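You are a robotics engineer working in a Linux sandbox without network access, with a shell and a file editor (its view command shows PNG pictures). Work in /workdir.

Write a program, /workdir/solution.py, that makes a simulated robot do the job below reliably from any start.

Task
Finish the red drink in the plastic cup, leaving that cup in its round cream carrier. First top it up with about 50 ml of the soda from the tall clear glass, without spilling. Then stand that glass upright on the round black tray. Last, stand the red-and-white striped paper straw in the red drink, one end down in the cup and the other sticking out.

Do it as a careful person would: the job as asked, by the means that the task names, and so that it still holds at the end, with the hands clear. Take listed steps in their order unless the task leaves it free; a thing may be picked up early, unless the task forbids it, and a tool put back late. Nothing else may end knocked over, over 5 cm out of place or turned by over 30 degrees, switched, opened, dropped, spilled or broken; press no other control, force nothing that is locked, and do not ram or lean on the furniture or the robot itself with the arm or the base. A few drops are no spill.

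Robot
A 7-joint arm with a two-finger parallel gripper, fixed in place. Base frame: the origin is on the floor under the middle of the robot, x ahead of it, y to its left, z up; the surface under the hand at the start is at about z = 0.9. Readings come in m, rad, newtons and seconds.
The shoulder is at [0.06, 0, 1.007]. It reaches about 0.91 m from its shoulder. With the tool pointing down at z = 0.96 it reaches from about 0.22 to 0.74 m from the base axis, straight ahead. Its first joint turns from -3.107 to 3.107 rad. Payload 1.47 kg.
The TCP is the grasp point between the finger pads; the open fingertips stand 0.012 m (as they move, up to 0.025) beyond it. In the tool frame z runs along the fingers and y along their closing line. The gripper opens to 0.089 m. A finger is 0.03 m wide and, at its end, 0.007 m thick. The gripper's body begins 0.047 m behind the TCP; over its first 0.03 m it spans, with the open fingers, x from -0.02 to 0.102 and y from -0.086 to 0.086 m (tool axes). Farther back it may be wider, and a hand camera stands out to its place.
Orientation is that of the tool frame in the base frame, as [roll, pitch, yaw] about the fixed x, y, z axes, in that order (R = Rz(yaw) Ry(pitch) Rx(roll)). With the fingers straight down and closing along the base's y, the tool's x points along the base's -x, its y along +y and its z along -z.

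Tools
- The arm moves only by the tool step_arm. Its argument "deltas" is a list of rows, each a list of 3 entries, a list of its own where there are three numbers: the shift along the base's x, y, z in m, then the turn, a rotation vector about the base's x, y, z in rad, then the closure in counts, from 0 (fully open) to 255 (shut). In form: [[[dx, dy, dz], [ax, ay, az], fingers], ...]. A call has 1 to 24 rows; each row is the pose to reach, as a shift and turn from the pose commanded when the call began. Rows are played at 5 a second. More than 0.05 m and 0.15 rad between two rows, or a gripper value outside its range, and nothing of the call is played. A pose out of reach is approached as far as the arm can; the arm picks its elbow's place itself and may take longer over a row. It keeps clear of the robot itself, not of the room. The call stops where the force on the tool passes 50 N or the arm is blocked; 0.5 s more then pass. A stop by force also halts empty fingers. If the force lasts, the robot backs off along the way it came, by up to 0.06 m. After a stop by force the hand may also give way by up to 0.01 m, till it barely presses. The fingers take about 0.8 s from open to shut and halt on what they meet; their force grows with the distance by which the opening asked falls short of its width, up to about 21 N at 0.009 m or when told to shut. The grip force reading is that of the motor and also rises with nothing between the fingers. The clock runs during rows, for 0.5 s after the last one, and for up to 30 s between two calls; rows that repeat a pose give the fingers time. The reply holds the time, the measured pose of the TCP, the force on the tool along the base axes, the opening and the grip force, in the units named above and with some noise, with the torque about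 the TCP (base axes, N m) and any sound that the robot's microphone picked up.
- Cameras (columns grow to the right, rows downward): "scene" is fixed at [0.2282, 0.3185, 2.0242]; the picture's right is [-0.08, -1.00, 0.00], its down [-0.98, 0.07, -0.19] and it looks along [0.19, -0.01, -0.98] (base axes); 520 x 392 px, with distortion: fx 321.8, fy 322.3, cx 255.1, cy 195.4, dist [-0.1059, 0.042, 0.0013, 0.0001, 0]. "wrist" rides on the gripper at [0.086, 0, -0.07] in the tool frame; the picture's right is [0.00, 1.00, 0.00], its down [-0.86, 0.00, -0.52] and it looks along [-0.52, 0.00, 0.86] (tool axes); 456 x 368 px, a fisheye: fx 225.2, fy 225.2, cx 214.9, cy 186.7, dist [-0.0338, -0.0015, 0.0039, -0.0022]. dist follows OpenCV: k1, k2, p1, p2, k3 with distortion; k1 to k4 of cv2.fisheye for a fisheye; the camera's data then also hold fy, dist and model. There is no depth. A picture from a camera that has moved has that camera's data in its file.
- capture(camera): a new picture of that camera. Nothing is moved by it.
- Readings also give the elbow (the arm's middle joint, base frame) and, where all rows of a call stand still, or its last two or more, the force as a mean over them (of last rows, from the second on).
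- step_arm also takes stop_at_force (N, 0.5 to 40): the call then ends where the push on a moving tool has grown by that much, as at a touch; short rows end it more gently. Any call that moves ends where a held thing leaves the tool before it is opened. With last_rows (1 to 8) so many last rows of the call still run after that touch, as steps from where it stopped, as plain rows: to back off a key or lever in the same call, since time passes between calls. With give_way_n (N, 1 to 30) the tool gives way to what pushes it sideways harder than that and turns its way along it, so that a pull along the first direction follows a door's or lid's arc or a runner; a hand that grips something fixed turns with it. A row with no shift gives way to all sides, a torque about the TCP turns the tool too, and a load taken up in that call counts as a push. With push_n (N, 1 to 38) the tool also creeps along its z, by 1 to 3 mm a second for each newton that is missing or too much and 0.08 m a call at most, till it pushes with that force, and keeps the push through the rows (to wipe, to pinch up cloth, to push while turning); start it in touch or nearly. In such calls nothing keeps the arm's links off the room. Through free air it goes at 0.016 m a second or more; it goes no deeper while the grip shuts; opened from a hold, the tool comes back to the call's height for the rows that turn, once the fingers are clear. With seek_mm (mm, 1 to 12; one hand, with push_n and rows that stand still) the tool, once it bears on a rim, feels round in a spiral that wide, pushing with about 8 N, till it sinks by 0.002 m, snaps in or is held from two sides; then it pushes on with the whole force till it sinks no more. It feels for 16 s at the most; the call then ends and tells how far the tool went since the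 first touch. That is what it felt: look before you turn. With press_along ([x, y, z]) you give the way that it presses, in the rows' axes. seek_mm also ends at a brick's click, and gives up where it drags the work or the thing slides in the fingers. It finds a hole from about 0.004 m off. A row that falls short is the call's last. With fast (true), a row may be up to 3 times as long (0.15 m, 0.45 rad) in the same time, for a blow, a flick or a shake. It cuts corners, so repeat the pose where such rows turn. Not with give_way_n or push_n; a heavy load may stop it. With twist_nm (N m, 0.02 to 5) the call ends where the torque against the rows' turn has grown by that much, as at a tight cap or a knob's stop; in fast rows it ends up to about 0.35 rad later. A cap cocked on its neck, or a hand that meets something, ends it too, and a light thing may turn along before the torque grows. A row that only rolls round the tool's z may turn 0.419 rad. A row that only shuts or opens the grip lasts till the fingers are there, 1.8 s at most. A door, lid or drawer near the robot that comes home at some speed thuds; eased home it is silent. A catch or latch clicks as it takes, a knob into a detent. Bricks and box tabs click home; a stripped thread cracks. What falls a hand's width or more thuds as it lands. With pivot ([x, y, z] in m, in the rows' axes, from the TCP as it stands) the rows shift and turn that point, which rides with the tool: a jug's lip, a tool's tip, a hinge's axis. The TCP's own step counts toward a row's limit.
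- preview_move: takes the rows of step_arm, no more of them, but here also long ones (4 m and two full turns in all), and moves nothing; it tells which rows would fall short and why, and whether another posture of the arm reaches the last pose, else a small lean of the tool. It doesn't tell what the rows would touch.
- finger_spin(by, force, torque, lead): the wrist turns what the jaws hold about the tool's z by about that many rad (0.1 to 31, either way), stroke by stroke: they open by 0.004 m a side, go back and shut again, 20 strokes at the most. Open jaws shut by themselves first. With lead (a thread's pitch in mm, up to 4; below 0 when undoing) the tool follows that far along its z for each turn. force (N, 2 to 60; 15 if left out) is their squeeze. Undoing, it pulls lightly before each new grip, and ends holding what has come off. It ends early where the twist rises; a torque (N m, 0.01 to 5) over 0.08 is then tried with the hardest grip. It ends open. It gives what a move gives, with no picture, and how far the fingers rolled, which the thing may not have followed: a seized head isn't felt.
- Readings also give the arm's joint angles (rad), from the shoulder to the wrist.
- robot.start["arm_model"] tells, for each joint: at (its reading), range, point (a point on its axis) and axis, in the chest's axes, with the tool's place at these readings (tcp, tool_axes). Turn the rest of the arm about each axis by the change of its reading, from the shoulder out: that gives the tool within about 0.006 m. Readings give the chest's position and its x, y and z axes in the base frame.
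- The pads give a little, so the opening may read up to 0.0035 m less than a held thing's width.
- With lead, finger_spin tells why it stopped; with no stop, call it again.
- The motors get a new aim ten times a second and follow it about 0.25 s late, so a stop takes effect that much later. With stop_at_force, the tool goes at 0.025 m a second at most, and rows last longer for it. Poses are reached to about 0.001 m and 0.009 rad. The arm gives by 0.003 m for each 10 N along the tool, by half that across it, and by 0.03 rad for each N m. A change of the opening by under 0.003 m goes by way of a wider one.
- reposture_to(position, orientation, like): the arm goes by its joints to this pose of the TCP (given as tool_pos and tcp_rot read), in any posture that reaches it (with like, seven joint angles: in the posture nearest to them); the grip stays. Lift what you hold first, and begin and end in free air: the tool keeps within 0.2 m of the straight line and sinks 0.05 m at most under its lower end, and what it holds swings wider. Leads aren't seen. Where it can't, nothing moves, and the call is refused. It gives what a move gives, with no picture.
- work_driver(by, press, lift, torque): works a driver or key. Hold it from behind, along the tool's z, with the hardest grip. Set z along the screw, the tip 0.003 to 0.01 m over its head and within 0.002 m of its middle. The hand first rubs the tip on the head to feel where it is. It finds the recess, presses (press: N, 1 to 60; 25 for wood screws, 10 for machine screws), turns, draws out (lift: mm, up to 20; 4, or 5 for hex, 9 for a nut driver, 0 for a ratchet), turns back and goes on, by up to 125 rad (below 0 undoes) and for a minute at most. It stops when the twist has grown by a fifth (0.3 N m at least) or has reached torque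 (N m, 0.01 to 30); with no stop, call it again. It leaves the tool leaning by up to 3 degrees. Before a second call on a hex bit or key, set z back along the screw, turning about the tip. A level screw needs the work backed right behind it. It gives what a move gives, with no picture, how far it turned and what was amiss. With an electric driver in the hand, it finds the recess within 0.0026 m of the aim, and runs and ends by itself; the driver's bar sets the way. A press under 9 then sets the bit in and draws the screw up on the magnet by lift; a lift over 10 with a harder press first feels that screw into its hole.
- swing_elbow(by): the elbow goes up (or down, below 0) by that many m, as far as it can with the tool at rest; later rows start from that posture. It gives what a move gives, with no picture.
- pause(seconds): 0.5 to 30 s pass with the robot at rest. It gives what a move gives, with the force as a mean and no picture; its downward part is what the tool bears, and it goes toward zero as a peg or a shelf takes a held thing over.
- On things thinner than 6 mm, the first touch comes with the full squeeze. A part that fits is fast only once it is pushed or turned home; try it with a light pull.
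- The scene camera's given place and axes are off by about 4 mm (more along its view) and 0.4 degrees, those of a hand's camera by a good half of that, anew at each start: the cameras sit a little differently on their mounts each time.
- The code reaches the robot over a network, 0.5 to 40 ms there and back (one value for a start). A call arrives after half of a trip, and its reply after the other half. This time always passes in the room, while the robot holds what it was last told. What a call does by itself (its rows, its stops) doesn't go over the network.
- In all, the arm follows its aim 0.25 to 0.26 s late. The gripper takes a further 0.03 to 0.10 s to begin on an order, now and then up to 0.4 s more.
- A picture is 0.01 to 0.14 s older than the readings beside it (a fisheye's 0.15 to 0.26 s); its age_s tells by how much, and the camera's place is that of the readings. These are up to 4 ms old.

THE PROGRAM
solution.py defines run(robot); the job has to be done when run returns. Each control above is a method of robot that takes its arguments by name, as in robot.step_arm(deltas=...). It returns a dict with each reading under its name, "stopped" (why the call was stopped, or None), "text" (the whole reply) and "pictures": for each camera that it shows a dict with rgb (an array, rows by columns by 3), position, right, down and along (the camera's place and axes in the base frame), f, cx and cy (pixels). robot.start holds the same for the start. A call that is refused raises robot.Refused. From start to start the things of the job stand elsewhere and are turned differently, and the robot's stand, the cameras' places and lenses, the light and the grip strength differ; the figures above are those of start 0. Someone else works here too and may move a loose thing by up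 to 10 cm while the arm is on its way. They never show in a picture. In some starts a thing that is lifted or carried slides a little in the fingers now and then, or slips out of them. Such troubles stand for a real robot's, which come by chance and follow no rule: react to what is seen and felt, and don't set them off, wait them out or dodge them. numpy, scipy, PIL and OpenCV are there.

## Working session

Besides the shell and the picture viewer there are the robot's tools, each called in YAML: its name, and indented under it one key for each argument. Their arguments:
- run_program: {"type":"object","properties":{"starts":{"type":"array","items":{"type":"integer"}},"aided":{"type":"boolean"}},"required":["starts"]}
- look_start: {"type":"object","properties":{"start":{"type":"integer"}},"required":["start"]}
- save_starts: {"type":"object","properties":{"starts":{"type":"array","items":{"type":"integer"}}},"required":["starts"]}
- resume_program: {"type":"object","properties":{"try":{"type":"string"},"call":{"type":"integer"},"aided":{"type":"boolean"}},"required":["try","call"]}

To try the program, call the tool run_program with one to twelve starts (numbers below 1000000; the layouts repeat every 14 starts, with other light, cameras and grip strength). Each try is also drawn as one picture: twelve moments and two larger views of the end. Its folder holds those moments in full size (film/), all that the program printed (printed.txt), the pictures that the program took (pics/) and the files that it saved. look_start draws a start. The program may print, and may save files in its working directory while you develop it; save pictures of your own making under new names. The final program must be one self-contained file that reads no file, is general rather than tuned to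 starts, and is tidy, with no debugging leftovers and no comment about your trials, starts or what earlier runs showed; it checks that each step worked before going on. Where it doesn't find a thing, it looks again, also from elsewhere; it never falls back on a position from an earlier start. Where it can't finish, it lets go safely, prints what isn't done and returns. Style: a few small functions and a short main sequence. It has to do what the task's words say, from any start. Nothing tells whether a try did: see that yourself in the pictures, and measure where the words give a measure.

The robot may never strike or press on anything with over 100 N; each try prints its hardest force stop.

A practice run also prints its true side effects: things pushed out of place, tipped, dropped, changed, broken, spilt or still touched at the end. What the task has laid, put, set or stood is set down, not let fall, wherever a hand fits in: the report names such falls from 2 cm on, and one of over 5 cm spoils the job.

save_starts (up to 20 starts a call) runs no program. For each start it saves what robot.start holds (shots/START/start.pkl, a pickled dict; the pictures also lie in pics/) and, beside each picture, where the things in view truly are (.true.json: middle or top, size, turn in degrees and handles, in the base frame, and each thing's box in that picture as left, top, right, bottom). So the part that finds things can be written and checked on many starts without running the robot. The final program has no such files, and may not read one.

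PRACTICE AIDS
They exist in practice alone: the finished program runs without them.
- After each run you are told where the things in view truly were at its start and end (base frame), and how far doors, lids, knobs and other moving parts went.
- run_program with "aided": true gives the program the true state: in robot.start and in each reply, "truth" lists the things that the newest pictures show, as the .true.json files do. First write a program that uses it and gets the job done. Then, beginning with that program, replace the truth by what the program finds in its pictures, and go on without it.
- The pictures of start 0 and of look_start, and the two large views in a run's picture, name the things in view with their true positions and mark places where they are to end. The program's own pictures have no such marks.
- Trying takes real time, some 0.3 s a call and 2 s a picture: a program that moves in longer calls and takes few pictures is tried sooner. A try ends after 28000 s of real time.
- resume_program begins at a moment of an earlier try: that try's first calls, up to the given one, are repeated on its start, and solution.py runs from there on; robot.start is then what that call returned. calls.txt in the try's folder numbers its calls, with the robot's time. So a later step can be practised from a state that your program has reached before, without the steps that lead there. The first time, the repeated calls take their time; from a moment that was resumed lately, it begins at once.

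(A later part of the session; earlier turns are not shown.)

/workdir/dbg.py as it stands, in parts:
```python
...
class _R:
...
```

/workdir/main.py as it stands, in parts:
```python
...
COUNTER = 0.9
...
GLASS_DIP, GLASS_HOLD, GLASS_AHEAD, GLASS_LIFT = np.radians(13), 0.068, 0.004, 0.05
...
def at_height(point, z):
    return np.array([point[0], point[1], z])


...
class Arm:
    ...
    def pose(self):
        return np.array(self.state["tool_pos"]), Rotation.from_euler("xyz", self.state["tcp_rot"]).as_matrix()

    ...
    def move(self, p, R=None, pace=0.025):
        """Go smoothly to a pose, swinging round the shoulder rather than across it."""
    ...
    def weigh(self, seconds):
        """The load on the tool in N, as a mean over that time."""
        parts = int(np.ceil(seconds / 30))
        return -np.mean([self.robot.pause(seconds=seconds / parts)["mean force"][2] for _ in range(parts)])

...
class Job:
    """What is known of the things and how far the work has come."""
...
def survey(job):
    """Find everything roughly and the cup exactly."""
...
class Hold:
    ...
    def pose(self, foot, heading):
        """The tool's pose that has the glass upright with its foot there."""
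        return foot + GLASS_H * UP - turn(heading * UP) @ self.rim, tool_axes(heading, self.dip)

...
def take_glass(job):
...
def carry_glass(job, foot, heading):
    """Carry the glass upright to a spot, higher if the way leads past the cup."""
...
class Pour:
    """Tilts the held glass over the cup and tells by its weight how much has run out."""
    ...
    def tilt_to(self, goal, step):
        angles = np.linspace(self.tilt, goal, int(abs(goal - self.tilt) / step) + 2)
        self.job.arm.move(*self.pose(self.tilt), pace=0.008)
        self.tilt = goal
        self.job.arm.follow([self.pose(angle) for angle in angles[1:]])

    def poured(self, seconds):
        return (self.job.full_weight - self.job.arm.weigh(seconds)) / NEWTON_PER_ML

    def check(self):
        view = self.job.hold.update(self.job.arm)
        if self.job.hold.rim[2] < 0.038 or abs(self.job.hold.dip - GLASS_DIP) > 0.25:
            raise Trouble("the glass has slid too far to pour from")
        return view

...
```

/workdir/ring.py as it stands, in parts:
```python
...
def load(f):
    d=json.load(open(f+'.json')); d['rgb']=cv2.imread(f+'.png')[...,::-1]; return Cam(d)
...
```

```bash
cd /workdir && for s in 1 2 3; do echo "=== $s"; cut -c1-210 runs/010_start$s/log.txt; done | head -230
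```

```text
=== 1
 look#2 1.1 attempt/survey scene p[0.1626, 0.3564, 1.2439] q[ 1.3 -0.2  0.   1.4  0.   1.9 -1.9] w0.0891 glass[0.585, 0.463, 0.975]t0
    find_cup -> [0.703 0.205 0.   ] 
    find_tray -> [0.352 0.666 0.   ] 
    find_glass -> [0.578 0.463 0.   ] 
    find_straw -> (array([0.231, 0.357, 0.   ]), array([-0.887,  0.461,  0.   ])) 
 repost 9.6 [ 0.077  0.389 -0.021  1.127  0.565  1.368 -1.169] like [ 0.063  0.387  0.     1.128  0.555  1.364 -1.162] None
 look#6 11.4 survey/look_closely wrist p[0.6838, 0.1589, 1.1708] q[ 0.1  0.4 -0.   1.1  0.6  1.4 -1.2] w0.0891 glass[0.585, 0.463, 0.975]t0
    find_cup -> [0.71  0.203 0.   ] 
 look#9 17.4 take_glass/look_closely wrist p[0.5798, 0.4142, 1.1713] q[ 0.4  0.5  0.2  1.   0.5  1.4 -1.1] w0.0891 glass[0.585, 0.463, 0.975]t0
    find_glass -> [0.585 0.462 0.   ] 
 repost 20.3 [ 0.323  0.286  0.026  1.452  1.063  1.206 -1.553] like [ 0.342  0.288  0.     1.449  1.072  1.213 -1.559] None
 look#14 23.6 top_up/take_glass wrist p[0.5874, 0.3792, 1.0931] q[ 0.3  0.3  0.1  1.7  1.3  1.1 -1.9] w0.0891 glass[0.585, 0.463, 0.975]t0
    fit_rim -> [ 0.002  0.    -0.003 -0.023] sc 0.37
 look#17 26.6 top_up/take_glass wrist p[0.5865, 0.3773, 1.0027] q[ 0.2  0.4  0.1  1.8  1.5  1.2 -2.2] w0.0891 glass[0.585, 0.463, 0.975]t0
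    fit_rim -> [-0.001  0.    -0.002  0.016] sc 0.22
 look#20 31.6 top_up/take_glass wrist p[0.5857, 0.4586, 0.9823] q[ 0.3  0.6  0.2  1.7  1.6  1.  -2.2] w0.0891 glass[0.585, 0.463, 0.975]t0
    fit_rim -> [ 0.003  0.    -0.003 -0.012] sc 0.36
 look#23 34.7 top_up/take_glass wrist p[0.5856, 0.4586, 0.9823] q[ 0.3  0.6  0.2  1.7  1.6  1.  -2.2] w0.062 glass[0.585, 0.463, 0.975]t0
    fit_rim -> [ 0.003  0.    -0.003 -0.011] sc 0.36
 look#26 38.3 take_glass/update wrist p[0.5858, 0.4591, 1.0322] q[ 0.3  0.5  0.2  1.6  1.5  1.  -2.1] w0.062 glass[0.586, 0.463, 1.025]t0
    fit_rim -> [ 0.003  0.    -0.003 -0.015] sc 0.36
    weigh 1 4.090
 look#30 46.8 carry_glass/update wrist p[0.6007, 0.2397, 1.0315] q[ 0.1  0.1  0.   2.1  1.7  1.  -2.2] w0.0611 glass[0.602, 0.243, 1.023]t0
    fit_rim -> [ 0.001 -0.    -0.005 -0.009] sc 0.39
    weigh 120 4.040
 look#37 172.1 check/update wrist p[0.6028, 0.2463, 1.0334] q[ 0.1  0.1  0.1  2.1  1.7  1.  -2.2] w0.0606 glass[0.604, 0.249, 1.024]t0
    fit_rim -> [ 0.003 -0.    -0.003 -0.013] sc 0.39
 look#40 179.0 check/update wrist p[0.6356, 0.2326, 1.0243] q[-0.   0.4  0.   1.9  1.6  1.3 -1.3] w0.0606 glass[0.627, 0.24, 1.016]t54
    fit_rim -> [ 0.001 -0.    -0.008 -0.049] sc 0.34
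    drink_in_view -> True 
    weigh 6 3.920
    weigh 20 4.020
 look#44 208.4 check/update wrist p[0.6356, 0.2326, 1.0243] q[-0.   0.4  0.   1.9  1.6  1.3 -1.3] w0.0606 glass[0.627, 0.24, 1.016]t54
    fit_rim -> [ 0.003 -0.    -0.003 -0.012] sc 0.34
    weigh 6 3.990
 look#49 219.3 check/update wrist p[0.6378, 0.2301, 1.0268] q[ 0.   0.4 -0.   1.8  1.6  1.3 -1.2] w0.0606 glass[0.628, 0.237, 1.019]t57
    fit_rim -> [ 0.003 -0.001 -0.003 -0.006] sc 0.33
    weigh 6 3.930
 look#53 229.2 check/update wrist p[0.6371, 0.2314, 1.025] q[ 0.   0.4 -0.   1.8  1.6  1.4 -1.2] w0.0606 glass[0.627, 0.238, 1.018]t59
    fit_rim -> [ 0.003 -0.    -0.003 -0.014] sc 0.33
    weigh 6 4.100
 look#57 238.9 check/update wrist p[0.6375, 0.2311, 1.0274] q[ 0.   0.4 -0.   1.8  1.6  1.4 -1.1] w0.0606 glass[0.627, 0.238, 1.021]t62
    fit_rim -> [ 0.003 -0.001 -0.003 -0.011] sc 0.33
    weigh 6 4.040
 look#61 248.9 check/update wrist p[0.6377, 0.2315, 1.0296] q[ 0.   0.4 -0.   1.8  1.6  1.4 -1.1] w0.0606 glass[0.627, 0.239, 1.024]t64
    fit_rim -> [ 0.003 -0.    -0.003 -0.015] sc 0.31
    weigh 6 4.160
 look#65 258.8 check/update wrist p[0.6381, 0.2301, 1.0323] q[ 0.   0.4 -0.   1.8  1.6  1.4 -1.1] w0.0606 glass[0.627, 0.237, 1.027]t67
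    fit_rim -> [ 0.003 -0.001 -0.003 -0.011] sc 0.31
    weigh 6 4.060
 look#69 268.6 check/update wrist p[0.6374, 0.2299, 1.0345] q[ 0.   0.4 -0.   1.8  1.6  1.4 -1. ] w0.0606 glass[0.627, 0.237, 1.03]t69
    fit_rim -> [ 0.003 -0.    -0.003 -0.009] sc 0.31
    weigh 6 4.010
 look#73 278.5 check/update wrist p[0.6374, 0.23, 1.0362] q[ 0.   0.4 -0.   1.8  1.6  1.4 -1. ] w0.0606 glass[0.627, 0.238, 1.032]t72
    fit_rim -> [ 0.003 -0.001 -0.003 -0.004] sc 0.29
    weigh 6 3.990
 look#77 288.4 check/update wrist p[0.6382, 0.2306, 1.0386] q[ 0.   0.4 -0.   1.8  1.6  1.4 -0.9] w0.0606 glass[0.627, 0.238, 1.035]t74
    fit_rim -> [ 0.003 -0.001 -0.003 -0.01 ] sc 0.27
    weigh 6 3.760
    weigh 20 3.740
    weigh 60 3.725
 look#84 379.6 check/update wrist p[0.64, 0.2301, 1.0386] q[-0.   0.4 -0.   1.8  1.6  1.4 -0.9] w0.0606 glass[0.629, 0.238, 1.036]t77
    fit_rim -> [ 0.003 -0.    -0.003 -0.012] sc 0.26
    weigh 60 3.505
 look#92 457.9 top_up/update wrist p[0.6013, 0.2454, 1.0385] q[ 0.1  0.1  0.   2.1  1.7  1.  -2.2] w0.0606 glass[0.603, 0.248, 1.025]t1
    fit_rim -> [ 0.003 -0.001 -0.003 -0.014] sc 0.39
    weigh 60 3.470
about 58 ml of soda poured
 look#96 521.2 attempt/glass_to_tray scene p[0.6013, 0.2454, 1.0385] q[ 0.1  0.1  0.   2.1  1.7  1.  -2.2] w0.0606 glass[0.603, 0.248, 1.025]t1
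    find_tray -> [0.352 0.666 0.   ] 
 look#100 532.6 carry_glass/update wrist p[0.3534, 0.664, 1.0434] q[ 0.7  0.6  0.3  1.5  1.4  0.9 -2. ] w0.0606 glass[0.353, 0.666, 1.03]t1
    fit_rim -> [ 0.003  0.    -0.004 -0.018] sc 0.38
 look#102 534.7 attempt/glass_to_tray scene p[0.3534, 0.664, 1.0433] q[ 0.7  0.6  0.3  1.5  1.4  0.9 -2. ] w0.0606 glass[0.353, 0.666, 1.03]t1
    find_tray -> [0.352 0.666 0.   ] 
 look#105 537.2 carry_glass/update wrist p[0.3539, 0.6649, 1.0236] q[ 0.7  0.6  0.3  1.5  1.4  0.9 -2. ] w0.0606 glass[0.353, 0.667, 1.01]t1
    fit_rim -> [ 0.003  0.    -0.004 -0.016] sc 0.37
 !play 543.6 set_glass_down/touch_down stopped in row 17: the force on the tool changed by as much as was asked; the commanded pose now lies on the row's line, as far along as the tool got F [-0.1 -0.2 -2.1] p 
 look#111 549.2 attempt/glass_to_tray wrist p[0.3896, 0.5922, 1.0126] q[ 0.5  0.5  0.3  1.6  1.4  1.1 -2.1] w0.0882 glass[0.353, 0.666, 0.979]t0
    fit_rim -> [ 0.001 -0.    -0.004 -0.009] sc 0.26
 look#114 553.1 attempt/glass_to_tray wrist p[0.3899, 0.5924, 1.1694] q[ 0.5  0.4  0.3  1.5  1.3  1.1 -1.7] w0.0882 glass[0.353, 0.666, 0.979]t0
 repost 555.5 [ 1.112 -0.216 -0.009  1.682 -0.003  1.677 -1.562] like [ 1.098 -0.22   0.     1.688 -0.     1.674 -1.563] None
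 look#119 559.0 take_straw/hover_over_straw wrist p[0.2422, 0.3527, 1.0792] q[ 1.1 -0.3 -0.   2.   0.   1.4 -1.6] w0.0882 straw[0.241, 0.356, 0.903]t0
    find_straw -> (array([0.242, 0.355, 0.   ]), array([-0.891,  0.454,  0.   ])) 
 repost 565.8 [ 1.051 -0.209  0.061  1.676  0.009  1.674  1.58 ] like [ 1.121 -0.21   0.     1.678 -0.     1.673  1.593] None
 look#125 569.3 take_straw/hover_over_straw wrist p[0.2323, 0.3601, 1.0785] q[ 1.  -0.3  0.1  2.   0.   1.4  1.6] w0.0882 straw[0.241, 0.356, 0.903]t0
    find_straw -> (array([0.239, 0.356, 0.   ]), array([-0.893,  0.45 ,  0.   ])) 
 repost 576.3 [ 1.056 -0.206  0.017  1.674  0.007  1.679 -1.6  ] like [ 1.079 -0.21   0.     1.678 -0.     1.673 -1.595] None
 look#131 579.8 take_straw/hover_over_straw wrist p[0.2464, 0.352, 1.08] q[ 1.  -0.3  0.   2.   0.   1.4 -1.6] w0.0882 straw[0.241, 0.356, 0.903]t0
    find_straw -> (array([0.241, 0.356, 0.   ]), array([-0.891,  0.454,  0.   ])) 
 look#135 586.3 straw_to_cup/take_straw wrist p[0.1876, 0.3829, 0.976] q[ 1.1 -0.2  0.1  2.3  0.   1.1 -1.4] w0.0302 straw[0.168, 0.351, 0.903]t113
    find_straw -> (array([0.097, 0.387, 0.   ]), array([-0.901,  0.434,  0.   ])) 
straw_to_cup: the straw has been moved
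 look#143 598.3 take_straw/hover_over_straw wrist p[0.2483, 0.3497, 1.0805] q[ 1.  -0.3  0.1  2.   0.   1.4 -1.6] w0.0887 straw[0.168, 0.351, 0.903]t113
    find_straw -> (array([0.169, 0.35 , 0.   ]), array([-0.89 ,  0.456,  0.   ])) 
 look#148 605.7 take_straw/hover_over_straw wrist p[0.1763, 0.3461, 1.0796] q[ 1.1 -0.4  0.1  2.1  0.   1.4 -1.5] w0.0887 straw[0.168, 0.351, 0.903]t113
    find_straw -> (array([0.168, 0.351, 0.   ]), array([-0.894,  0.448,  0.   ])) 
 look#152 612.2 straw_to_cup/take_straw wrist p[0.1147, 0.3784, 0.9733] q[ 1.1 -0.3  0.3  2.3  0.1  1.1 -1.3] w0.0302 straw[0.168, 0.351, 0.903]t113
    find_straw -> (array([0.166, 0.352, 0.   ]), array([-0.89 ,  0.456,  0.   ])) 
 !play 617.3 take_straw/touch_down stopped in row 10: the force on the tool changed by as much as was asked; the commanded pose now lies on the row's line, as far along as the tool got F [ 0.   0.3 -0.2] p [0.1
 look#158 620.5 straw_to_cup/take_straw wrist p[0.1153, 0.3775, 0.9261] q[ 1.1 -0.3  0.3  2.4  0.1  1.  -1.3] w0.0055 straw[0.168, 0.351, 0.903]t113
 look#161 623.5 take_straw/check_straw wrist p[0.1146, 0.3776, 0.9643] q[ 1.1 -0.3  0.3  2.3  0.1  1.1 -1.3] w0.0055 straw[0.167, 0.351, 0.941]t113
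 look#165 629.0 straw_to_cup/check_straw wrist p[0.1154, 0.3774, 1.1179] q[ 1.1 -0.3  0.3  1.9  0.1  1.5 -1. ] w0.0055 straw[0.155, 0.334, 1.095]t112
 !play 641.7 attempt/straw_to_cup stopped in row 8: the held thing left the tool; the commanded pose is now the measured one F [ 1.1 -1.5 -0.9] p [0.6432, 0.3646, 1.1387] w 0.0001
straw_to_cup: the arm stopped: stopped in row 8: the held thing left the tool; the commanded pose is now the measured one
 repost 648.8 [ 1.215 -0.318  0.026  1.778  0.007  1.681 -1.435] like [ 1.246 -0.319  0.     1.779 -0.     1.682 -1.431] None
 look#176 652.3 take_straw/hover_over_straw wrist p[0.176, 0.3455, 1.0786] q[ 1.2 -0.4  0.   2.1  0.   1.4 -1.4] w0.0883 straw[0.604, 0.413, 0.903]t113
    find_straw -> None 
 repost 658.0 [-0.621 -0.237 -0.037  1.58   0.113  1.47  -0.354] like [-0.665 -0.237  0.     1.579  0.123  1.473 -0.357] None
 look#181 659.8 hover_over_straw/search scene p[0.4315, -0.2531, 1.2506] q[-0.6 -0.2 -0.   1.6  0.1  1.5 -0.3] w0.0883 straw[0.604, 0.413, 0.903]t113
    find_straw -> (array([0.597, 0.416, 0.   ]), array([0.186, 0.983, 0.   ])) 
straw_to_cup: a pose is out of reach
straw_to_cup: a pose is out of reach
straw_to_cup: a pose is out of reach
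not done: stand the straw in the drink
=== 2
 look#2 1.1 attempt/survey scene p[0.368, -0.0353, 1.2395] q[-1.7 -0.8  0.7  1.6  0.6  2.2  2.3] w0.0885 glass[0.419, 0.393, 0.975]t0
    find_cup -> [0.684 0.16  0.   ] 
    find_tray -> [0.272 0.662 0.   ] 
    find_glass -> [0.423 0.391 0.   ] 
    find_straw -> (array([0.256, 0.343, 0.   ]), array([-0.689,  0.725,  0.   ])) 
 repost 12.6 [-0.019  0.26   0.019  1.307  0.56   1.325 -1.199] like [-0.005  0.259  0.     1.306  0.563  1.327 -1.198] None
 look#6 14.4 survey/look_closely wrist p[0.6629, 0.1149, 1.1714] q[-0.   0.3  0.   1.3  0.6  1.3 -1.2] w0.0885 glass[0.419, 0.393, 0.975]t0
    find_cup -> [0.676 0.17  0.   ] 
 look#10 22.6 take_glass/look_closely wrist p[0.4304, 0.3401, 1.1702] q[ 0.2 -0.1  0.2  1.8  0.6  1.3 -1.3] w0.0885 glass[0.419, 0.393, 0.975]t0
    find_glass -> [0.42  0.394 0.   ] 
 look#14 28.1 top_up/take_glass wrist p[0.4304, 0.3104, 1.0935] q[ 0.2 -0.2  0.   2.2  1.3  1.3 -2. ] w0.0885 glass[0.419, 0.393, 0.975]t0
    fit_rim -> [-0.001  0.002  0.002 -0.119] sc 0.27
 look#17 31.2 top_up/take_glass wrist p[0.4319, 0.311, 1.0025] q[ 0.2  0.   0.   2.3  1.5  1.3 -2.3] w0.0885 glass[0.419, 0.393, 0.975]t0
    fit_rim -> [ 0.038 -0.008 -0.015 -0.034] sc 0.19
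top_up: the glass has been moved
 repost 39.9 [ 0.489 -0.122  0.024  1.752  0.583  1.309 -1.29 ] like [ 0.513 -0.125  0.     1.759  0.585  1.303 -1.29 ] None
 look#25 41.7 take_glass/look_closely wrist p[0.4276, 0.3442, 1.1696] q[ 0.5 -0.1  0.   1.8  0.6  1.3 -1.3] w0.0885 glass[0.419, 0.393, 0.975]t0
    find_glass -> [0.42  0.394 0.   ] 
 look#29 47.3 top_up/take_glass wrist p[0.4321, 0.3099, 1.092] q[ 0.4 -0.2 -0.2  2.2  1.3  1.3 -2. ] w0.0885 glass[0.419, 0.393, 0.975]t0
    fit_rim -> [-0.002  0.002  0.003 -0.118] sc 0.28
 look#32 50.4 top_up/take_glass wrist p[0.4328, 0.3101, 1.001] q[ 0.4  0.  -0.2  2.3  1.5  1.4 -2.4] w0.0885 glass[0.419, 0.393, 0.975]t0
    fit_rim -> [ 0.04  -0.008 -0.014 -0.031] sc 0.20
top_up: the glass has been moved
 repost 59.0 [ 0.456 -0.12   0.052  1.752  0.592  1.312 -1.293] like [ 0.513 -0.125  0.     1.759  0.585  1.303 -1.29 ] None
 look#40 60.8 take_glass/look_closely wrist p[0.427, 0.3441, 1.1703] q[ 0.5 -0.1  0.1  1.8  0.6  1.3 -1.3] w0.0885 glass[0.419, 0.393, 0.975]t0
    find_glass -> [0.42  0.394 0.   ] 
 look#44 66.3 top_up/take_glass wrist p[0.4328, 0.3111, 1.0925] q[ 0.4 -0.2 -0.2  2.2  1.3  1.3 -2. ] w0.0885 glass[0.419, 0.393, 0.975]t0
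    fit_rim -> [-0.002  0.002  0.003 -0.107] sc 0.28
 look#47 69.3 top_up/take_glass wrist p[0.432, 0.3105, 1.0026] q[ 0.4  0.  -0.2  2.3  1.5  1.3 -2.3] w0.0885 glass[0.419, 0.393, 0.975]t0
    fit_rim -> [ 0.062 -0.014 -0.024 -0.074] sc 0.21
top_up: the glass has been moved
 repost 78.0 [ 0.497 -0.122  0.012  1.756  0.588  1.307 -1.293] like [ 0.513 -0.125  0.     1.759  0.585  1.303 -1.29 ] None
 look#55 79.8 take_glass/look_closely wrist p[0.427, 0.3446, 1.1701] q[ 0.5 -0.1  0.   1.8  0.6  1.3 -1.3] w0.0885 glass[0.419, 0.393, 0.975]t0
    find_glass -> [0.419 0.394 0.   ] 
 look#59 85.5 top_up/take_glass wrist p[0.4309, 0.3107, 1.0915] q[ 0.5 -0.2 -0.2  2.2  1.3  1.3 -2. ] w0.0885 glass[0.419, 0.393, 0.975]t0
    fit_rim -> [-0.002  0.001  0.003 -0.115] sc 0.27
 look#62 88.6 top_up/take_glass wrist p[0.4303, 0.3096, 1.0015] q[ 0.4  0.  -0.2  2.3  1.5  1.4 -2.3] w0.0885 glass[0.419, 0.393, 0.975]t0
    fit_rim -> [ 0.036 -0.009 -0.013 -0.026] sc 0.20
top_up: the glass has been moved
 repost 97.4 [ 0.466 -0.126  0.045  1.759  0.59   1.307 -1.293] like [ 0.514 -0.127  0.     1.761  0.585  1.303 -1.29 ] None
 look#70 99.2 take_glass/look_closely wrist p[0.4266, 0.344, 1.1709] q[ 0.5 -0.1  0.   1.8  0.6  1.3 -1.3] w0.0885 glass[0.419, 0.393, 0.975]t0
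    find_glass -> [0.42  0.394 0.   ] 
 look#74 104.6 top_up/take_glass wrist p[0.4319, 0.31, 1.0908] q[ 0.4 -0.2 -0.2  2.2  1.3  1.3 -2. ] w0.0885 glass[0.419, 0.393, 0.975]t0
    fit_rim -> [-0.002  0.002  0.003 -0.108] sc 0.29
 look#77 107.7 top_up/take_glass wrist p[0.4329, 0.3089, 1.0032] q[ 0.4  0.  -0.2  2.3  1.5  1.4 -2.3] w0.0885 glass[0.419, 0.393, 0.975]t0
    fit_rim -> [ 0.038 -0.008 -0.014 -0.02 ] sc 0.20
top_up: the glass has been moved
not done: top up the drink; stand the glass on the tray; stand the straw in the drink
=== 3
 look#2 1.1 attempt/survey scene p[0.2425, 0.2988, 1.2681] q[ 1.  -0.2  0.   1.4  0.   2.  -2.1] w0.089 glass[0.711, 0.459, 0.975]t0
    find_cup -> [0.705 0.134 0.   ] 
    find_tray -> [0.252 0.586 0.   ] 
    find_glass -> [0.707 0.46  0.   ] 
    find_straw -> (array([0.499, 0.249, 0.   ]), array([-0.621,  0.784,  0.   ])) 
 repost 9.4 [-0.056  0.323  0.01   1.222  0.557  1.349 -1.175] like [-0.046  0.316  0.     1.229  0.559  1.341 -1.182] None
 look#6 11.2 survey/look_closely wrist p[0.6816, 0.0911, 1.1709] q[-0.1  0.3  0.   1.2  0.6  1.3 -1.2] w0.089 glass[0.711, 0.459, 0.975]t0
    find_cup -> [0.706 0.132 0.   ] 
 repost 14.3 [ 0.529  0.642  0.037  0.801  0.182  1.119 -0.36 ] like [ 0.548  0.643  0.     0.798  0.209  1.125 -0.366] None
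 look#10 16.8 take_glass/look_closely wrist p[0.6747, 0.4228, 1.1695] q[ 0.5  0.6  0.   0.8  0.2  1.1 -0.4] w0.089 glass[0.711, 0.459, 0.975]t0
    find_glass -> [0.708 0.458 0.   ] 
 repost 20.1 [ 0.351  0.412  0.044  1.314  0.991  0.873 -1.314] like [ 0.38   0.414  0.     1.313  1.017  0.885 -1.328] None
 look#15 23.6 top_up/take_glass wrist p[0.6812, 0.3783, 1.0923] q[ 0.3  0.4  0.2  1.5  1.3  0.8 -1.7] w0.089 glass[0.711, 0.459, 0.975]t0
    fit_rim -> [-0.005 -0.001  0.003 -0.032] sc 0.35
 look#18 26.6 top_up/take_glass wrist p[0.6815, 0.3794, 1.0021] q[ 0.2  0.6  0.2  1.6  1.7  0.8 -2.2] w0.089 glass[0.711, 0.459, 0.975]t0
    fit_rim -> [-0.006 -0.001  0.002 -0.005] sc 0.26
 look#21 31.7 top_up/take_glass wrist p[0.707, 0.4541, 0.982] q[ 0.3  0.8  0.3  1.4  1.7  0.7 -2.1] w0.089 glass[0.711, 0.459, 0.975]t0
    fit_rim -> [-0.004 -0.001  0.002 -0.009] sc 0.37
 look#24 34.3 top_up/take_glass wrist p[0.7074, 0.4538, 0.9821] q[ 0.3  0.8  0.3  1.4  1.7  0.7 -2.1] w0.0614 glass[0.71, 0.459, 0.975]t0
    fit_rim -> [-0.004  0.001  0.002 -0.006] sc 0.38
 look#27 37.9 take_glass/update wrist p[0.7066, 0.4544, 1.0317] q[ 0.3  0.7  0.2  1.3  1.6  0.7 -2. ] w0.0614 glass[0.709, 0.46, 1.024]t1
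    fit_rim -> [-0.004  0.001  0.002 -0.017] sc 0.35
    weigh 1 4.010
 look#32 48.6 carry_glass/update wrist p[0.6014, 0.1794, 1.032] q[-0.1  0.1  0.1  2.2  1.7  1.  -2.3] w0.0614 glass[0.604, 0.184, 1.025]t0
    fit_rim -> [-0.004  0.001  0.002 -0.007] sc 0.36
    weigh 120 4.040
 look#39 174.0 check/update wrist p[0.6035, 0.1826, 1.0322] q[-0.   0.1  0.1  2.2  1.7  1.  -2.3] w0.0613 glass[0.607, 0.188, 1.025]t0
    fit_rim -> [-0.004  0.001  0.002 -0.007] sc 0.37
 look#42 181.1 check/update wrist p[0.6325, 0.1667, 1.0215] q[-0.1  0.3  0.   2.   1.6  1.3 -1.3] w0.0613 glass[0.63, 0.175, 1.017]t55
    fit_rim -> [-0.004  0.001  0.002 -0.017] sc 0.32
    drink_in_view -> True 
    weigh 6 4.060
 look#45 189.9 check/update wrist p[0.6325, 0.1667, 1.0215] q[-0.1  0.3  0.   2.   1.6  1.3 -1.3] w0.0613 glass[0.63, 0.175, 1.017]t55
    fit_rim -> [-0.004  0.001  0.002 -0.017] sc 0.32
    weigh 6 4.050
 look#49 199.7 check/update wrist p[0.6319, 0.1679, 1.0227] q[-0.1  0.3  0.   2.   1.6  1.3 -1.3] w0.0613 glass[0.63, 0.176, 1.019]t57
    fit_rim -> [-0.004  0.001  0.002 -0.016] sc 0.31
    weigh 6 3.940
 look#53 209.6 check/update wrist p[0.6313, 0.1679, 1.0251] q[-0.1  0.3  0.   2.   1.6  1.3 -1.2] w0.0613 glass[0.629, 0.176, 1.021]t60
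    fit_rim -> [-0.004  0.001  0.002 -0.015] sc 0.31
    weigh 6 4.150
 look#57 219.8 check/update wrist p[0.6316, 0.1677, 1.0271] q[-0.1  0.3  0.   2.   1.6  1.3 -1.2] w0.0613 glass[0.629, 0.176, 1.024]t62
    fit_rim -> [-0.004  0.001  0.003 -0.012] sc 0.30
    weigh 6 4.020
 look#61 229.8 check/update wrist p[0.6311, 0.1677, 1.03] q[-0.1  0.3  0.   2.   1.6  1.4 -1.1] w0.0613 glass[0.628, 0.176, 1.027]t65
    fit_rim -> [-0.004  0.001  0.002 -0.015] sc 0.29
    weigh 6 4.070
 look#65 239.8 check/update wrist p[0.6314, 0.1677, 1.0282] q[-0.1  0.3  0.   2.   1.6  1.4 -1.1] w0.0613 glass[0.628, 0.176, 1.025]t67
    fit_rim -> [-0.004  0.001  0.002 -0.018] sc 0.28
    weigh 6 4.030
 look#69 249.8 check/update wrist p[0.6316, 0.1671, 1.0266] q[-0.1  0.3  0.   2.   1.6  1.4 -1.1] w0.0613 glass[0.628, 0.176, 1.024]t69
    fit_rim -> [-0.006  0.002  0.003 -0.015] sc 0.22
    weigh 6 4.150
 look#74 260.7 check/update wrist p[0.6311, 0.1692, 1.0271] q[-0.1  0.3  0.   2.   1.6  1.4 -1. ] w0.0613 glass[0.628, 0.178, 1.025]t72
    fit_rim -> [-0.002  0.001  0.002 -0.011] sc 0.25
    weigh 6 4.020
 look#79 271.9 check/update wrist p[0.6318, 0.1666, 1.0219] q[-0.2  0.4  0.   2.   1.6  1.4 -1. ] w0.0613 glass[0.628, 0.175, 1.02]t74
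    fit_rim -> [-0.004  0.001  0.002 -0.002] sc 0.24
    weigh 6 3.660
    weigh 20 3.690
    weigh 60 3.710
 look#86 363.6 check/update wrist p[0.6317, 0.1659, 1.0199] q[-0.2  0.4  0.   2.   1.6  1.4 -1. ] w0.0613 glass[0.628, 0.174, 1.018]t77
    fit_rim -> [-0.004  0.     0.002 -0.006] sc 0.23
    weigh 60 3.420
 look#94 441.9 top_up/update wrist p[0.6031, 0.1817, 1.0325] q[-0.1  0.1  0.1  2.2  1.7  1.  -2.2] w0.0613 glass[0.606, 0.187, 1.025]t1
```

```bash
cd /workdir && sed -n '/look#94/,$p' runs/010_start3/log.txt | cut -c1-200; for s in 4 5 6; do echo "=== $s"; grep -E "weigh|check/update|poured" runs/010_start$s/log.txt | sed -E 's/ wrist p\[.*\] w/ w/' | tail -12; done; ls runs/010_start3 runs/010_start3/pics | head -70
```

```text
 look#94 441.9 top_up/update wrist p[0.6031, 0.1817, 1.0325] q[-0.1  0.1  0.1  2.2  1.7  1.  -2.2] w0.0613 glass[0.606, 0.187, 1.025]t1
    fit_rim -> [-0.004  0.001  0.002  0.007] sc 0.36
    weigh 60 3.435
about 62 ml of soda poured
 look#98 504.9 attempt/glass_to_tray scene p[0.6031, 0.1817, 1.0325] q[-0.1  0.1  0.1  2.2  1.7  1.  -2.2] w0.0613 glass[0.606, 0.187, 1.025]t1
    find_tray -> [0.256 0.586 0.   ] 
 look#102 515.5 carry_glass/update wrist p[0.2581, 0.5821, 1.037] q[ 0.5  0.3  0.5  2.   1.5  1.  -2.2] w0.0613 glass[0.255, 0.587, 1.03]t1
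    fit_rim -> [-0.004  0.002  0.002 -0.026] sc 0.37
 look#104 518.0 attempt/glass_to_tray scene p[0.2581, 0.5821, 1.037] q[ 0.5  0.3  0.5  2.   1.5  1.  -2.2] w0.0613 glass[0.255, 0.587, 1.03]t1
    find_tray -> [0.252 0.578 0.   ] 
 look#107 520.4 carry_glass/update wrist p[0.2552, 0.5736, 1.0167] q[ 0.5  0.3  0.5  2.   1.5  1.  -2.2] w0.0613 glass[0.252, 0.579, 1.009]t1
    fit_rim -> [-0.003  0.002  0.002 -0.015] sc 0.34
 !play 526.6 set_glass_down/touch_down stopped in row 15: the force on the tool changed by as much as was asked; the commanded pose now lies on the row's line, as far along as the tool got F [0.8 0.  
 look#113 532.2 attempt/glass_to_tray wrist p[0.2971, 0.5053, 1.0067] q[ 0.3  0.2  0.4  2.1  1.5  1.2 -2.3] w0.0887 glass[0.253, 0.579, 0.98]t0
    fit_rim -> [-0.005  0.001  0.002 -0.06 ] sc 0.24
 look#116 536.2 attempt/glass_to_tray wrist p[0.297, 0.5054, 1.1702] q[ 0.3  0.   0.4  1.9  1.4  1.3 -1.9] w0.0887 glass[0.253, 0.579, 0.98]t0
 repost 540.7 [ 0.513  0.164  0.026  1.251 -0.003  1.723  1.438] like [ 0.536  0.169  0.     1.245 -0.     1.727  1.437] None
 look#121 544.5 take_straw/hover_over_straw wrist p[0.4924, 0.2578, 1.0797] q[ 0.5  0.1  0.   1.6 -0.   1.4  1.4] w0.0887 straw[0.502, 0.248, 0.903]t23
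    find_straw -> (array([0.504, 0.249, 0.   ]), array([-0.626,  0.78 ,  0.   ])) 
 look#125 551.0 straw_to_cup/take_straw wrist p[0.5404, 0.2036, 0.9746] q[ 0.4  0.2 -0.   1.8  0.   1.2  1.3] w0.0305 straw[0.502, 0.248, 0.903]t23
    find_straw -> (array([0.5  , 0.251, 0.   ]), array([-0.621,  0.784,  0.   ])) 
 !play 556.1 take_straw/touch_down stopped in row 9: the force on the tool changed by as much as was asked; the commanded pose now lies on the row's line, as far along as the tool got F [-0.4 -0.4  1.
 look#131 559.2 straw_to_cup/take_straw wrist p[0.541, 0.2036, 0.9263] q[ 0.4  0.2 -0.   1.9  0.   1.   1.3] w0.0058 straw[0.504, 0.249, 0.903]t24
 look#134 562.2 take_straw/check_straw wrist p[0.5409, 0.2034, 0.9659] q[ 0.4  0.2 -0.   1.8  0.   1.1  1.3] w0.0058 straw[0.504, 0.249, 0.943]t24
 look#139 572.9 straw_to_cup/check_straw wrist p[0.5409, 0.2038, 1.1196] q[ 0.3  0.2  0.1  1.4 -0.   1.6 -0.9] w0.0058 straw[0.523, 0.147, 1.097]t24
 look#142 578.1 straw_to_cup/check_straw wrist p[0.7518, 0.2161, 1.1422] q[-0.1  0.4  0.2  1.4  1.1  0.9 -1.5] w0.0058 straw[0.749, 0.212, 1.079]t66
 look#146 586.1 straw_to_cup/check_straw wrist p[0.7226, 0.1622, 1.0165] q[-0.2  0.4  0.3  1.7  1.3  0.8 -1.9] w0.0058 straw[0.72, 0.158, 0.954]t66
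 look#151 592.6 attempt/straw_to_cup wrist p[0.6967, 0.1143, 1.042] q[-0.3  0.3  0.2  1.8  1.3  1.  -1.9] w0.0888 straw[0.744, 0.219, 0.944]t29
in cup 0.07537088
done
=== 4
 look#76 290.4 check/update w0.0614 glass[0.53, -0.319, 1.02]t74
    weigh 6 3.780
    weigh 20 3.650
    weigh 60 3.630
 look#83 381.9 check/update w0.0614 glass[0.531, -0.318, 1.018]t77
    weigh 60 3.610
 look#89 452.9 check/update w0.0614 glass[0.531, -0.319, 1.017]t78
    weigh 60 3.570
 look#95 523.9 check/update w0.0614 glass[0.531, -0.319, 1.016]t79
    weigh 60 3.440
    weigh 60 3.420
about 62 ml of soda poured
=== 5
 look#67 250.1 check/update w0.061 glass[0.531, -0.317, 1.024]t70
    weigh 6 4.040
 look#71 259.9 check/update w0.061 glass[0.531, -0.317, 1.022]t72
    weigh 6 3.940
 look#75 269.8 check/update w0.061 glass[0.531, -0.317, 1.02]t75
    weigh 6 3.820
    weigh 20 3.710
    weigh 60 3.725
 look#82 361.6 check/update w0.061 glass[0.531, -0.318, 1.019]t77
    weigh 60 3.470
    weigh 60 3.490
about 55 ml of soda poured
=== 6
 look#69 248.4 check/update w0.0607 glass[0.665, 0.146, 1.023]t70
    weigh 6 4.050
 look#73 258.4 check/update w0.0607 glass[0.666, 0.146, 1.022]t72
    weigh 6 3.920
 look#77 268.4 check/update w0.0607 glass[0.666, 0.146, 1.02]t75
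    weigh 6 3.680
    weigh 20 3.670
    weigh 60 3.705
 look#84 360.0 check/update w0.0607 glass[0.666, 0.146, 1.019]t77
    weigh 60 3.465
    weigh 60 3.495
about 52 ml of soda poured
runs/010_start3:
calls.txt
film
film.png
log.txt
pics
printed.txt
solution.py

runs/010_start3/pics:
000_scene.json
000_scene.png
000_wrist.json
000_wrist.png
002_scene.json
002_scene.png
007_wrist.json
007_wrist.png
012_wrist.json
012_wrist.png
018_wrist.json
018_wrist.png
022_wrist.json
022_wrist.png
026_wrist.json
026_wrist.png
029_wrist.json
029_wrist.png
033_wrist.json
033_wrist.png
039_wrist.json
039_wrist.png
050_wrist.json
050_wrist.png
053_wrist.json
053_wrist.png
057_wrist.json
057_wrist.png
062_wrist.json
062_wrist.png
066_wrist.json
066_wrist.png
071_wrist.json
071_wrist.png
076_wrist.json
076_wrist.png
080_wrist.json
080_wrist.png
085_wrist.json
085_wrist.png
091_wrist.json
091_wrist.png
096_wrist.json
096_wrist.png
107_wrist.json
107_wrist.png
117_wrist.json
117_wrist.png
123_scene.json
123_scene.png
127_wrist.json
127_wrist.png
129_scene.json
129_scene.png
132_wrist.json
132_wrist.png
138_wrist.json
138_wrist.png
141_wrist.json
141_wrist.png
```

```bash
cd /workdir && cat runs/010_start4/printed.txt; for s in 1 3 4 5 6; do echo "=== $s"; grep -E "weigh|check/update|poured" runs/010_start$s/log.txt | sed -E 's/ look#[0-9]+ //; s/check.update wrist p\[.*\] w/ w/; s/glass\[.*\]//' | tr '\n' ' ' | sed -E 's/ +/ /g; s/weigh /W/g'; echo; done; cat runs/004_start0/printed.txt | head -60
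```

```text
about 62 ml of soda poured
straw_to_cup: the straw has been moved
in cup 0.23199329
done
=== 1
 W1 4.090 W120 4.040 172.1 w0.0606 t0 179.0 w0.0606 t54 W6 3.920 W20 4.020 208.4 w0.0606 t54 W6 3.990 219.3 w0.0606 t57 W6 3.930 229.2 w0.0606 t59 W6 4.100 238.9 w0.0606 t62 W6 4.040 248.9 w0.0606 t64 W6 4.160 258.8 w0.0606 t67 W6 4.060 268.6 w0.0606 t69 W6 4.010 278.5 w0.0606 t72 W6 3.990 288.4 w0.0606 t74 W6 3.760 W20 3.740 W60 3.725 379.6 w0.0606 t77 W60 3.505 W60 3.470 about 58 ml of soda poured 
=== 3
 W1 4.010 W120 4.040 174.0 w0.0613 t0 181.1 w0.0613 t55 W6 4.060 189.9 w0.0613 t55 W6 4.050 199.7 w0.0613 t57 W6 3.940 209.6 w0.0613 t60 W6 4.150 219.8 w0.0613 t62 W6 4.020 229.8 w0.0613 t65 W6 4.070 239.8 w0.0613 t67 W6 4.030 249.8 w0.0613 t69 W6 4.150 260.7 w0.0613 t72 W6 4.020 271.9 w0.0613 t74 W6 3.660 W20 3.690 W60 3.710 363.6 w0.0613 t77 W60 3.420 W60 3.435 about 62 ml of soda poured 
=== 4
 W1 3.990 W120 4.025 174.8 w0.0614 t0 181.5 w0.0614 t54 W6 4.070 190.5 w0.0614 t54 W6 4.050 200.5 w0.0614 t57 W6 4.080 210.4 w0.0614 t59 W6 4.040 220.4 w0.0614 t62 W6 3.960 230.4 w0.0614 t65 W6 4.000 240.1 w0.0614 t67 W6 4.000 249.8 w0.0614 t69 W6 3.980 259.8 w0.0614 t72 W6 3.850 W20 3.920 290.4 w0.0614 t74 W6 3.780 W20 3.650 W60 3.630 381.9 w0.0614 t77 W60 3.610 452.9 w0.0614 t78 W60 3.570 523.9 w0.0614 t79 W60 3.440 W60 3.420 about 62 ml of soda poured 
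=== 5
 W1 4.030 W120 4.025 174.6 w0.061 t0 181.5 w0.061 t55 W6 4.080 190.3 w0.061 t55 W6 4.020 200.0 w0.061 t57 W6 4.040 210.0 w0.061 t60 W6 4.020 220.1 w0.061 t62 W6 4.040 230.1 w0.061 t65 W6 3.990 240.3 w0.061 t67 W6 4.090 250.1 w0.061 t70 W6 4.040 259.9 w0.061 t72 W6 3.940 269.8 w0.061 t75 W6 3.820 W20 3.710 W60 3.725 361.6 w0.061 t77 W60 3.470 W60 3.490 about 55 ml of soda poured 
=== 6
 W1 3.890 W120 4.002 172.8 w0.0607 t0 179.6 w0.0607 t55 W6 4.050 188.4 w0.0607 t55 W6 4.060 198.5 w0.0607 t57 W6 4.130 208.5 w0.0607 t60 W6 3.960 218.5 w0.0607 t62 W6 4.080 228.5 w0.0607 t65 W6 3.960 238.5 w0.0607 t67 W6 4.020 248.4 w0.0607 t70 W6 4.050 258.4 w0.0607 t72 W6 3.920 268.4 w0.0607 t75 W6 3.680 W20 3.670 W60 3.705 360.0 w0.0607 t77 W60 3.465 W60 3.495 about 52 ml of soda poured 
repost None 4.8 [ 0.417  0.29   0.136  1.464 -0.616  1.124  1.218] wanted [ 0.382  0.29   0.181  1.465 -0.635  1.127  1.231]
move err mm [ 0.892  1.096 -0.2  ] deg 0.45 q [ 0.675  0.264  0.094  1.981 -1.51   1.124  2.173] wz 1.123 F [-0.3, 0.4, -0.7]
move err mm [0.596 1.348 1.5  ] deg 0.29 q [ 0.459  0.34   0.124  1.171 -0.581  1.332  1.107] wz 1.364 F [-0.8, -0.1, 0.3]
move err mm [ 0.559  1.799 -0.7  ] deg 0.40 q [ 0.757  0.091  0.354  1.653 -0.824  1.169  1.407] wz 1.314 F [0.6, 0.3, 0.5]
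move err mm [ 0.959 -0.401  1.   ] deg 0.54 q [ 0.864  0.201  0.36   2.053 -1.616  1.237  2.204] wz 1.133 F [-0.2, 0.7, 0.8]
move err mm [-0.598 -0.011  0.9  ] deg 0.41 q [ 0.843  0.311  0.326  2.032 -1.707  1.216  2.29 ] wz 1.093 F [0.7, 0.6, -0.8]
move err mm [0.596 0.741 0.2  ] deg 0.38 q [ 0.768  0.396  0.271  1.909 -1.789  1.112  2.257] wz 1.091 F [-0.3, -0.4, 0.0]
grip 0.0612 21.2 [-0.6, -1.0, -0.4]
{'name': 'tall glass', 'centre': [0.547, 0.438, 0.975], 'size': [0.064, 0.062, 0.15], 'yaw': -32.0, 'tilt': 0, 'foot_top_z': [0.9, 1.05]}
move err mm [0.996 0.541 0.6  ] deg 0.39 q [ 0.738  0.253  0.29   1.855 -1.662  1.059  2.047] wz 1.173 F [-0.2, -0.2, -4.0]
{'name': 'tall glass', 'centre': [0.547, 0.438, 1.071], 'size': [0.064, 0.062, 0.15], 'yaw': -32.0, 'tilt': 0, 'foot_top_z': [0.995, 1.146]}
weigh 30 [-0.02, 0.02, -3.99] [0.01, 0.03, 0.0]
weigh 30 [0.07, -0.01, -4.04] [-0.02, -0.05, 0.03]
move err mm [0.749 1.036 0.3  ] deg 0.39 q [ 0.449  0.211  0.061  1.899 -1.669  0.958  2.066] wz 1.173 F [-0.6, 0.6, -3.6]
tilt 62 meas 61.48 ml [ 0.51  -1.529] [ 0.527  0.387  0.033  1.958 -1.724  1.272  1.262]
tilt 64 meas 63.83 ml [ 5.607 -3.568] [ 0.532  0.398  0.033  1.953 -1.726  1.285  1.229]
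tilt 66 meas 65.85 ml [-3.568 -0.51 ] [ 0.536  0.405  0.031  1.95  -1.731  1.297  1.201]
tilt 68 meas 68.13 ml [ 2.548 -4.587] [ 0.539  0.403  0.03   1.95  -1.73   1.304  1.159]
tilt 70 meas 69.64 ml [ 7.645 -0.51 ] [ 0.541  0.401  0.03   1.948 -1.73   1.307  1.129]
tilt 72 meas 71.80 ml [ 1.529 -0.51 ] [ 0.546  0.407  0.026  1.944 -1.735  1.319  1.098]
tilt 74 meas 73.63 ml [ 0.51  12.742] [ 0.548  0.403  0.026  1.943 -1.735  1.323  1.063]
tilt 76 meas 76.09 ml [ 6.626 20.897] [ 0.553  0.407  0.024  1.943 -1.738  1.337  1.025]
tilt 78 meas 77.72 ml [27.013 40.265] [ 0.555  0.408  0.023  1.937 -1.74   1.34   0.993]
tilt 80 meas 79.77 ml [57.594 50.459] [ 0.56   0.412  0.021  1.932 -1.742  1.349  0.96 ]
tilt 82 meas 81.73 ml [61.672 65.749] [ 0.562  0.412  0.019  1.932 -1.745  1.356  0.927]
tilt 84 meas 83.77 ml [68.807 80.02 ] [ 0.565  0.414  0.017  1.929 -1.751  1.363  0.892]
tilt 86 meas 85.70 ml [103.466  97.35 ] [ 0.569  0.421  0.016  1.922 -1.752  1.372  0.86 ]
tilt 88 meas 87.83 ml [106.524 113.66 ] [ 0.574  0.422  0.014  1.92  -1.756  1.379  0.822]
tilt 90 meas 89.96 ml [119.776 121.814] [ 0.576  0.426  0.012  1.913 -1.756  1.384  0.784]
{'name': 'tall glass', 'centre': [0.663, 0.114, 1.016], 'size': [0.064, 0.062, 0.15], 'yaw': -24.0, 'tilt': 89, 'foot_top_z': [0.973, 1.059]}
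weigh 30 [0.02, -0.02, -2.9] [-0.02, 0.02, 0.0]
```

```bash
cd /workdir && ls runs/010_start3/pics | tail -30 | grep png | tr '\n' ' '; python3 -c "
import pickle
s=pickle.load(open('shots/3/start.pkl','rb')); print(s.keys())
"; cat shots/3/*scene*.true.json shots/3/pics/*scene*.true.json 2>/dev/null | head -c 2500
```

```text
117_wrist.png 123_scene.png 127_wrist.png 129_scene.png 132_wrist.png 138_wrist.png 141_wrist.png 146_wrist.png 151_wrist.png 157_wrist.png 160_wrist.png 165_wrist.png 169_wrist.png 173_wrist.png 178_wrist.png dict_keys(['stopped', 'text', 'time', 'tool_pos', 'tcp_rot', 'ft_force', 'moment', 'grip_width', 'gripper_force', 'joint angles', 'elbow', 'chest position', 'chest axes', 'pictures', 'arm_model'])
{"time_s": 0.0, "things": [{"name": "tall glass", "centre": [0.711, 0.459, 0.975], "size": [0.064, 0.062, 0.15], "yaw": -79.0, "tilt": 0, "foot_top_z": [0.9, 1.05], "box": [308, 294, 342, 322]}, {"name": "red cup", "centre": [0.709, 0.133, 0.911], "size": [0.088, 0.085, 0.106], "yaw": -44.0, "tilt": 0, "foot_top_z": [0.858, 0.964], "box": [182, 285, 217, 321]}, {"name": "tray", "top": [0.255, 0.582, 0.905], "size": [0.243, 0.243], "yaw": 37.0}, {"name": "paper straw", "centre": [0.502, 0.248, 0.903], "size": [0.197, 0.006, 0.006], "yaw": 128.0, "tilt": 23, "foot_top_z": [0.899, 0.907], "box": [220, 217, 275, 255]}]}
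```

```bash
cd /workdir && cat > exp1.py <<'EOF'

def _exp(job):
    arm = job.arm
    survey(job); take_glass(job)
    pour = Pour(job)
    carry_glass(job, at_height(pour.pose(0)[0], COUNTER + GLASS_LIFT), pour.heading)
    arm.move(*pour.pose(0))
    job.full_weight = arm.weigh(240)
    pour.check()
    pour.tilt_to(np.radians(60), 0.05); pour.check()
    pour.tilt_to(np.radians(71), 0.02)
    for a in np.arange(71, 82.1, 0.5):
        p0 = arm.state
        pour.tilt_to(np.radians(a), 0.015)
        R = arm.pose()[1]
        ws = [pour.poured(t) for t in (10, 90)]
        print('tilt', a, 'meas %.2f' % np.degrees(np.arcsin(abs(R[2, 1]))), np.round(ws, 1), [k for k in arm.state if 'sound' in k], arm.state['text'][-60:] if a in (75, 76) else '')
    print(arm.state['text'])
    pour.tilt_to(0.0, 0.05)
    print('upright', pour.poured(120))
def run(robot):
    import io,contextlib
    buf=io.StringIO()
    try:
        with contextlib.redirect_stdout(buf): _exp(Job(_R(robot)))
    finally:
        open('log.txt','w').write(buf.getvalue())
        print('\n'.join(l[:250] for l in buf.getvalue().split('\n') if l and l[0]!=' '))
EOF
cat main.py dbg.py exp1.py > solution.py
```

```text
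(no output)
```

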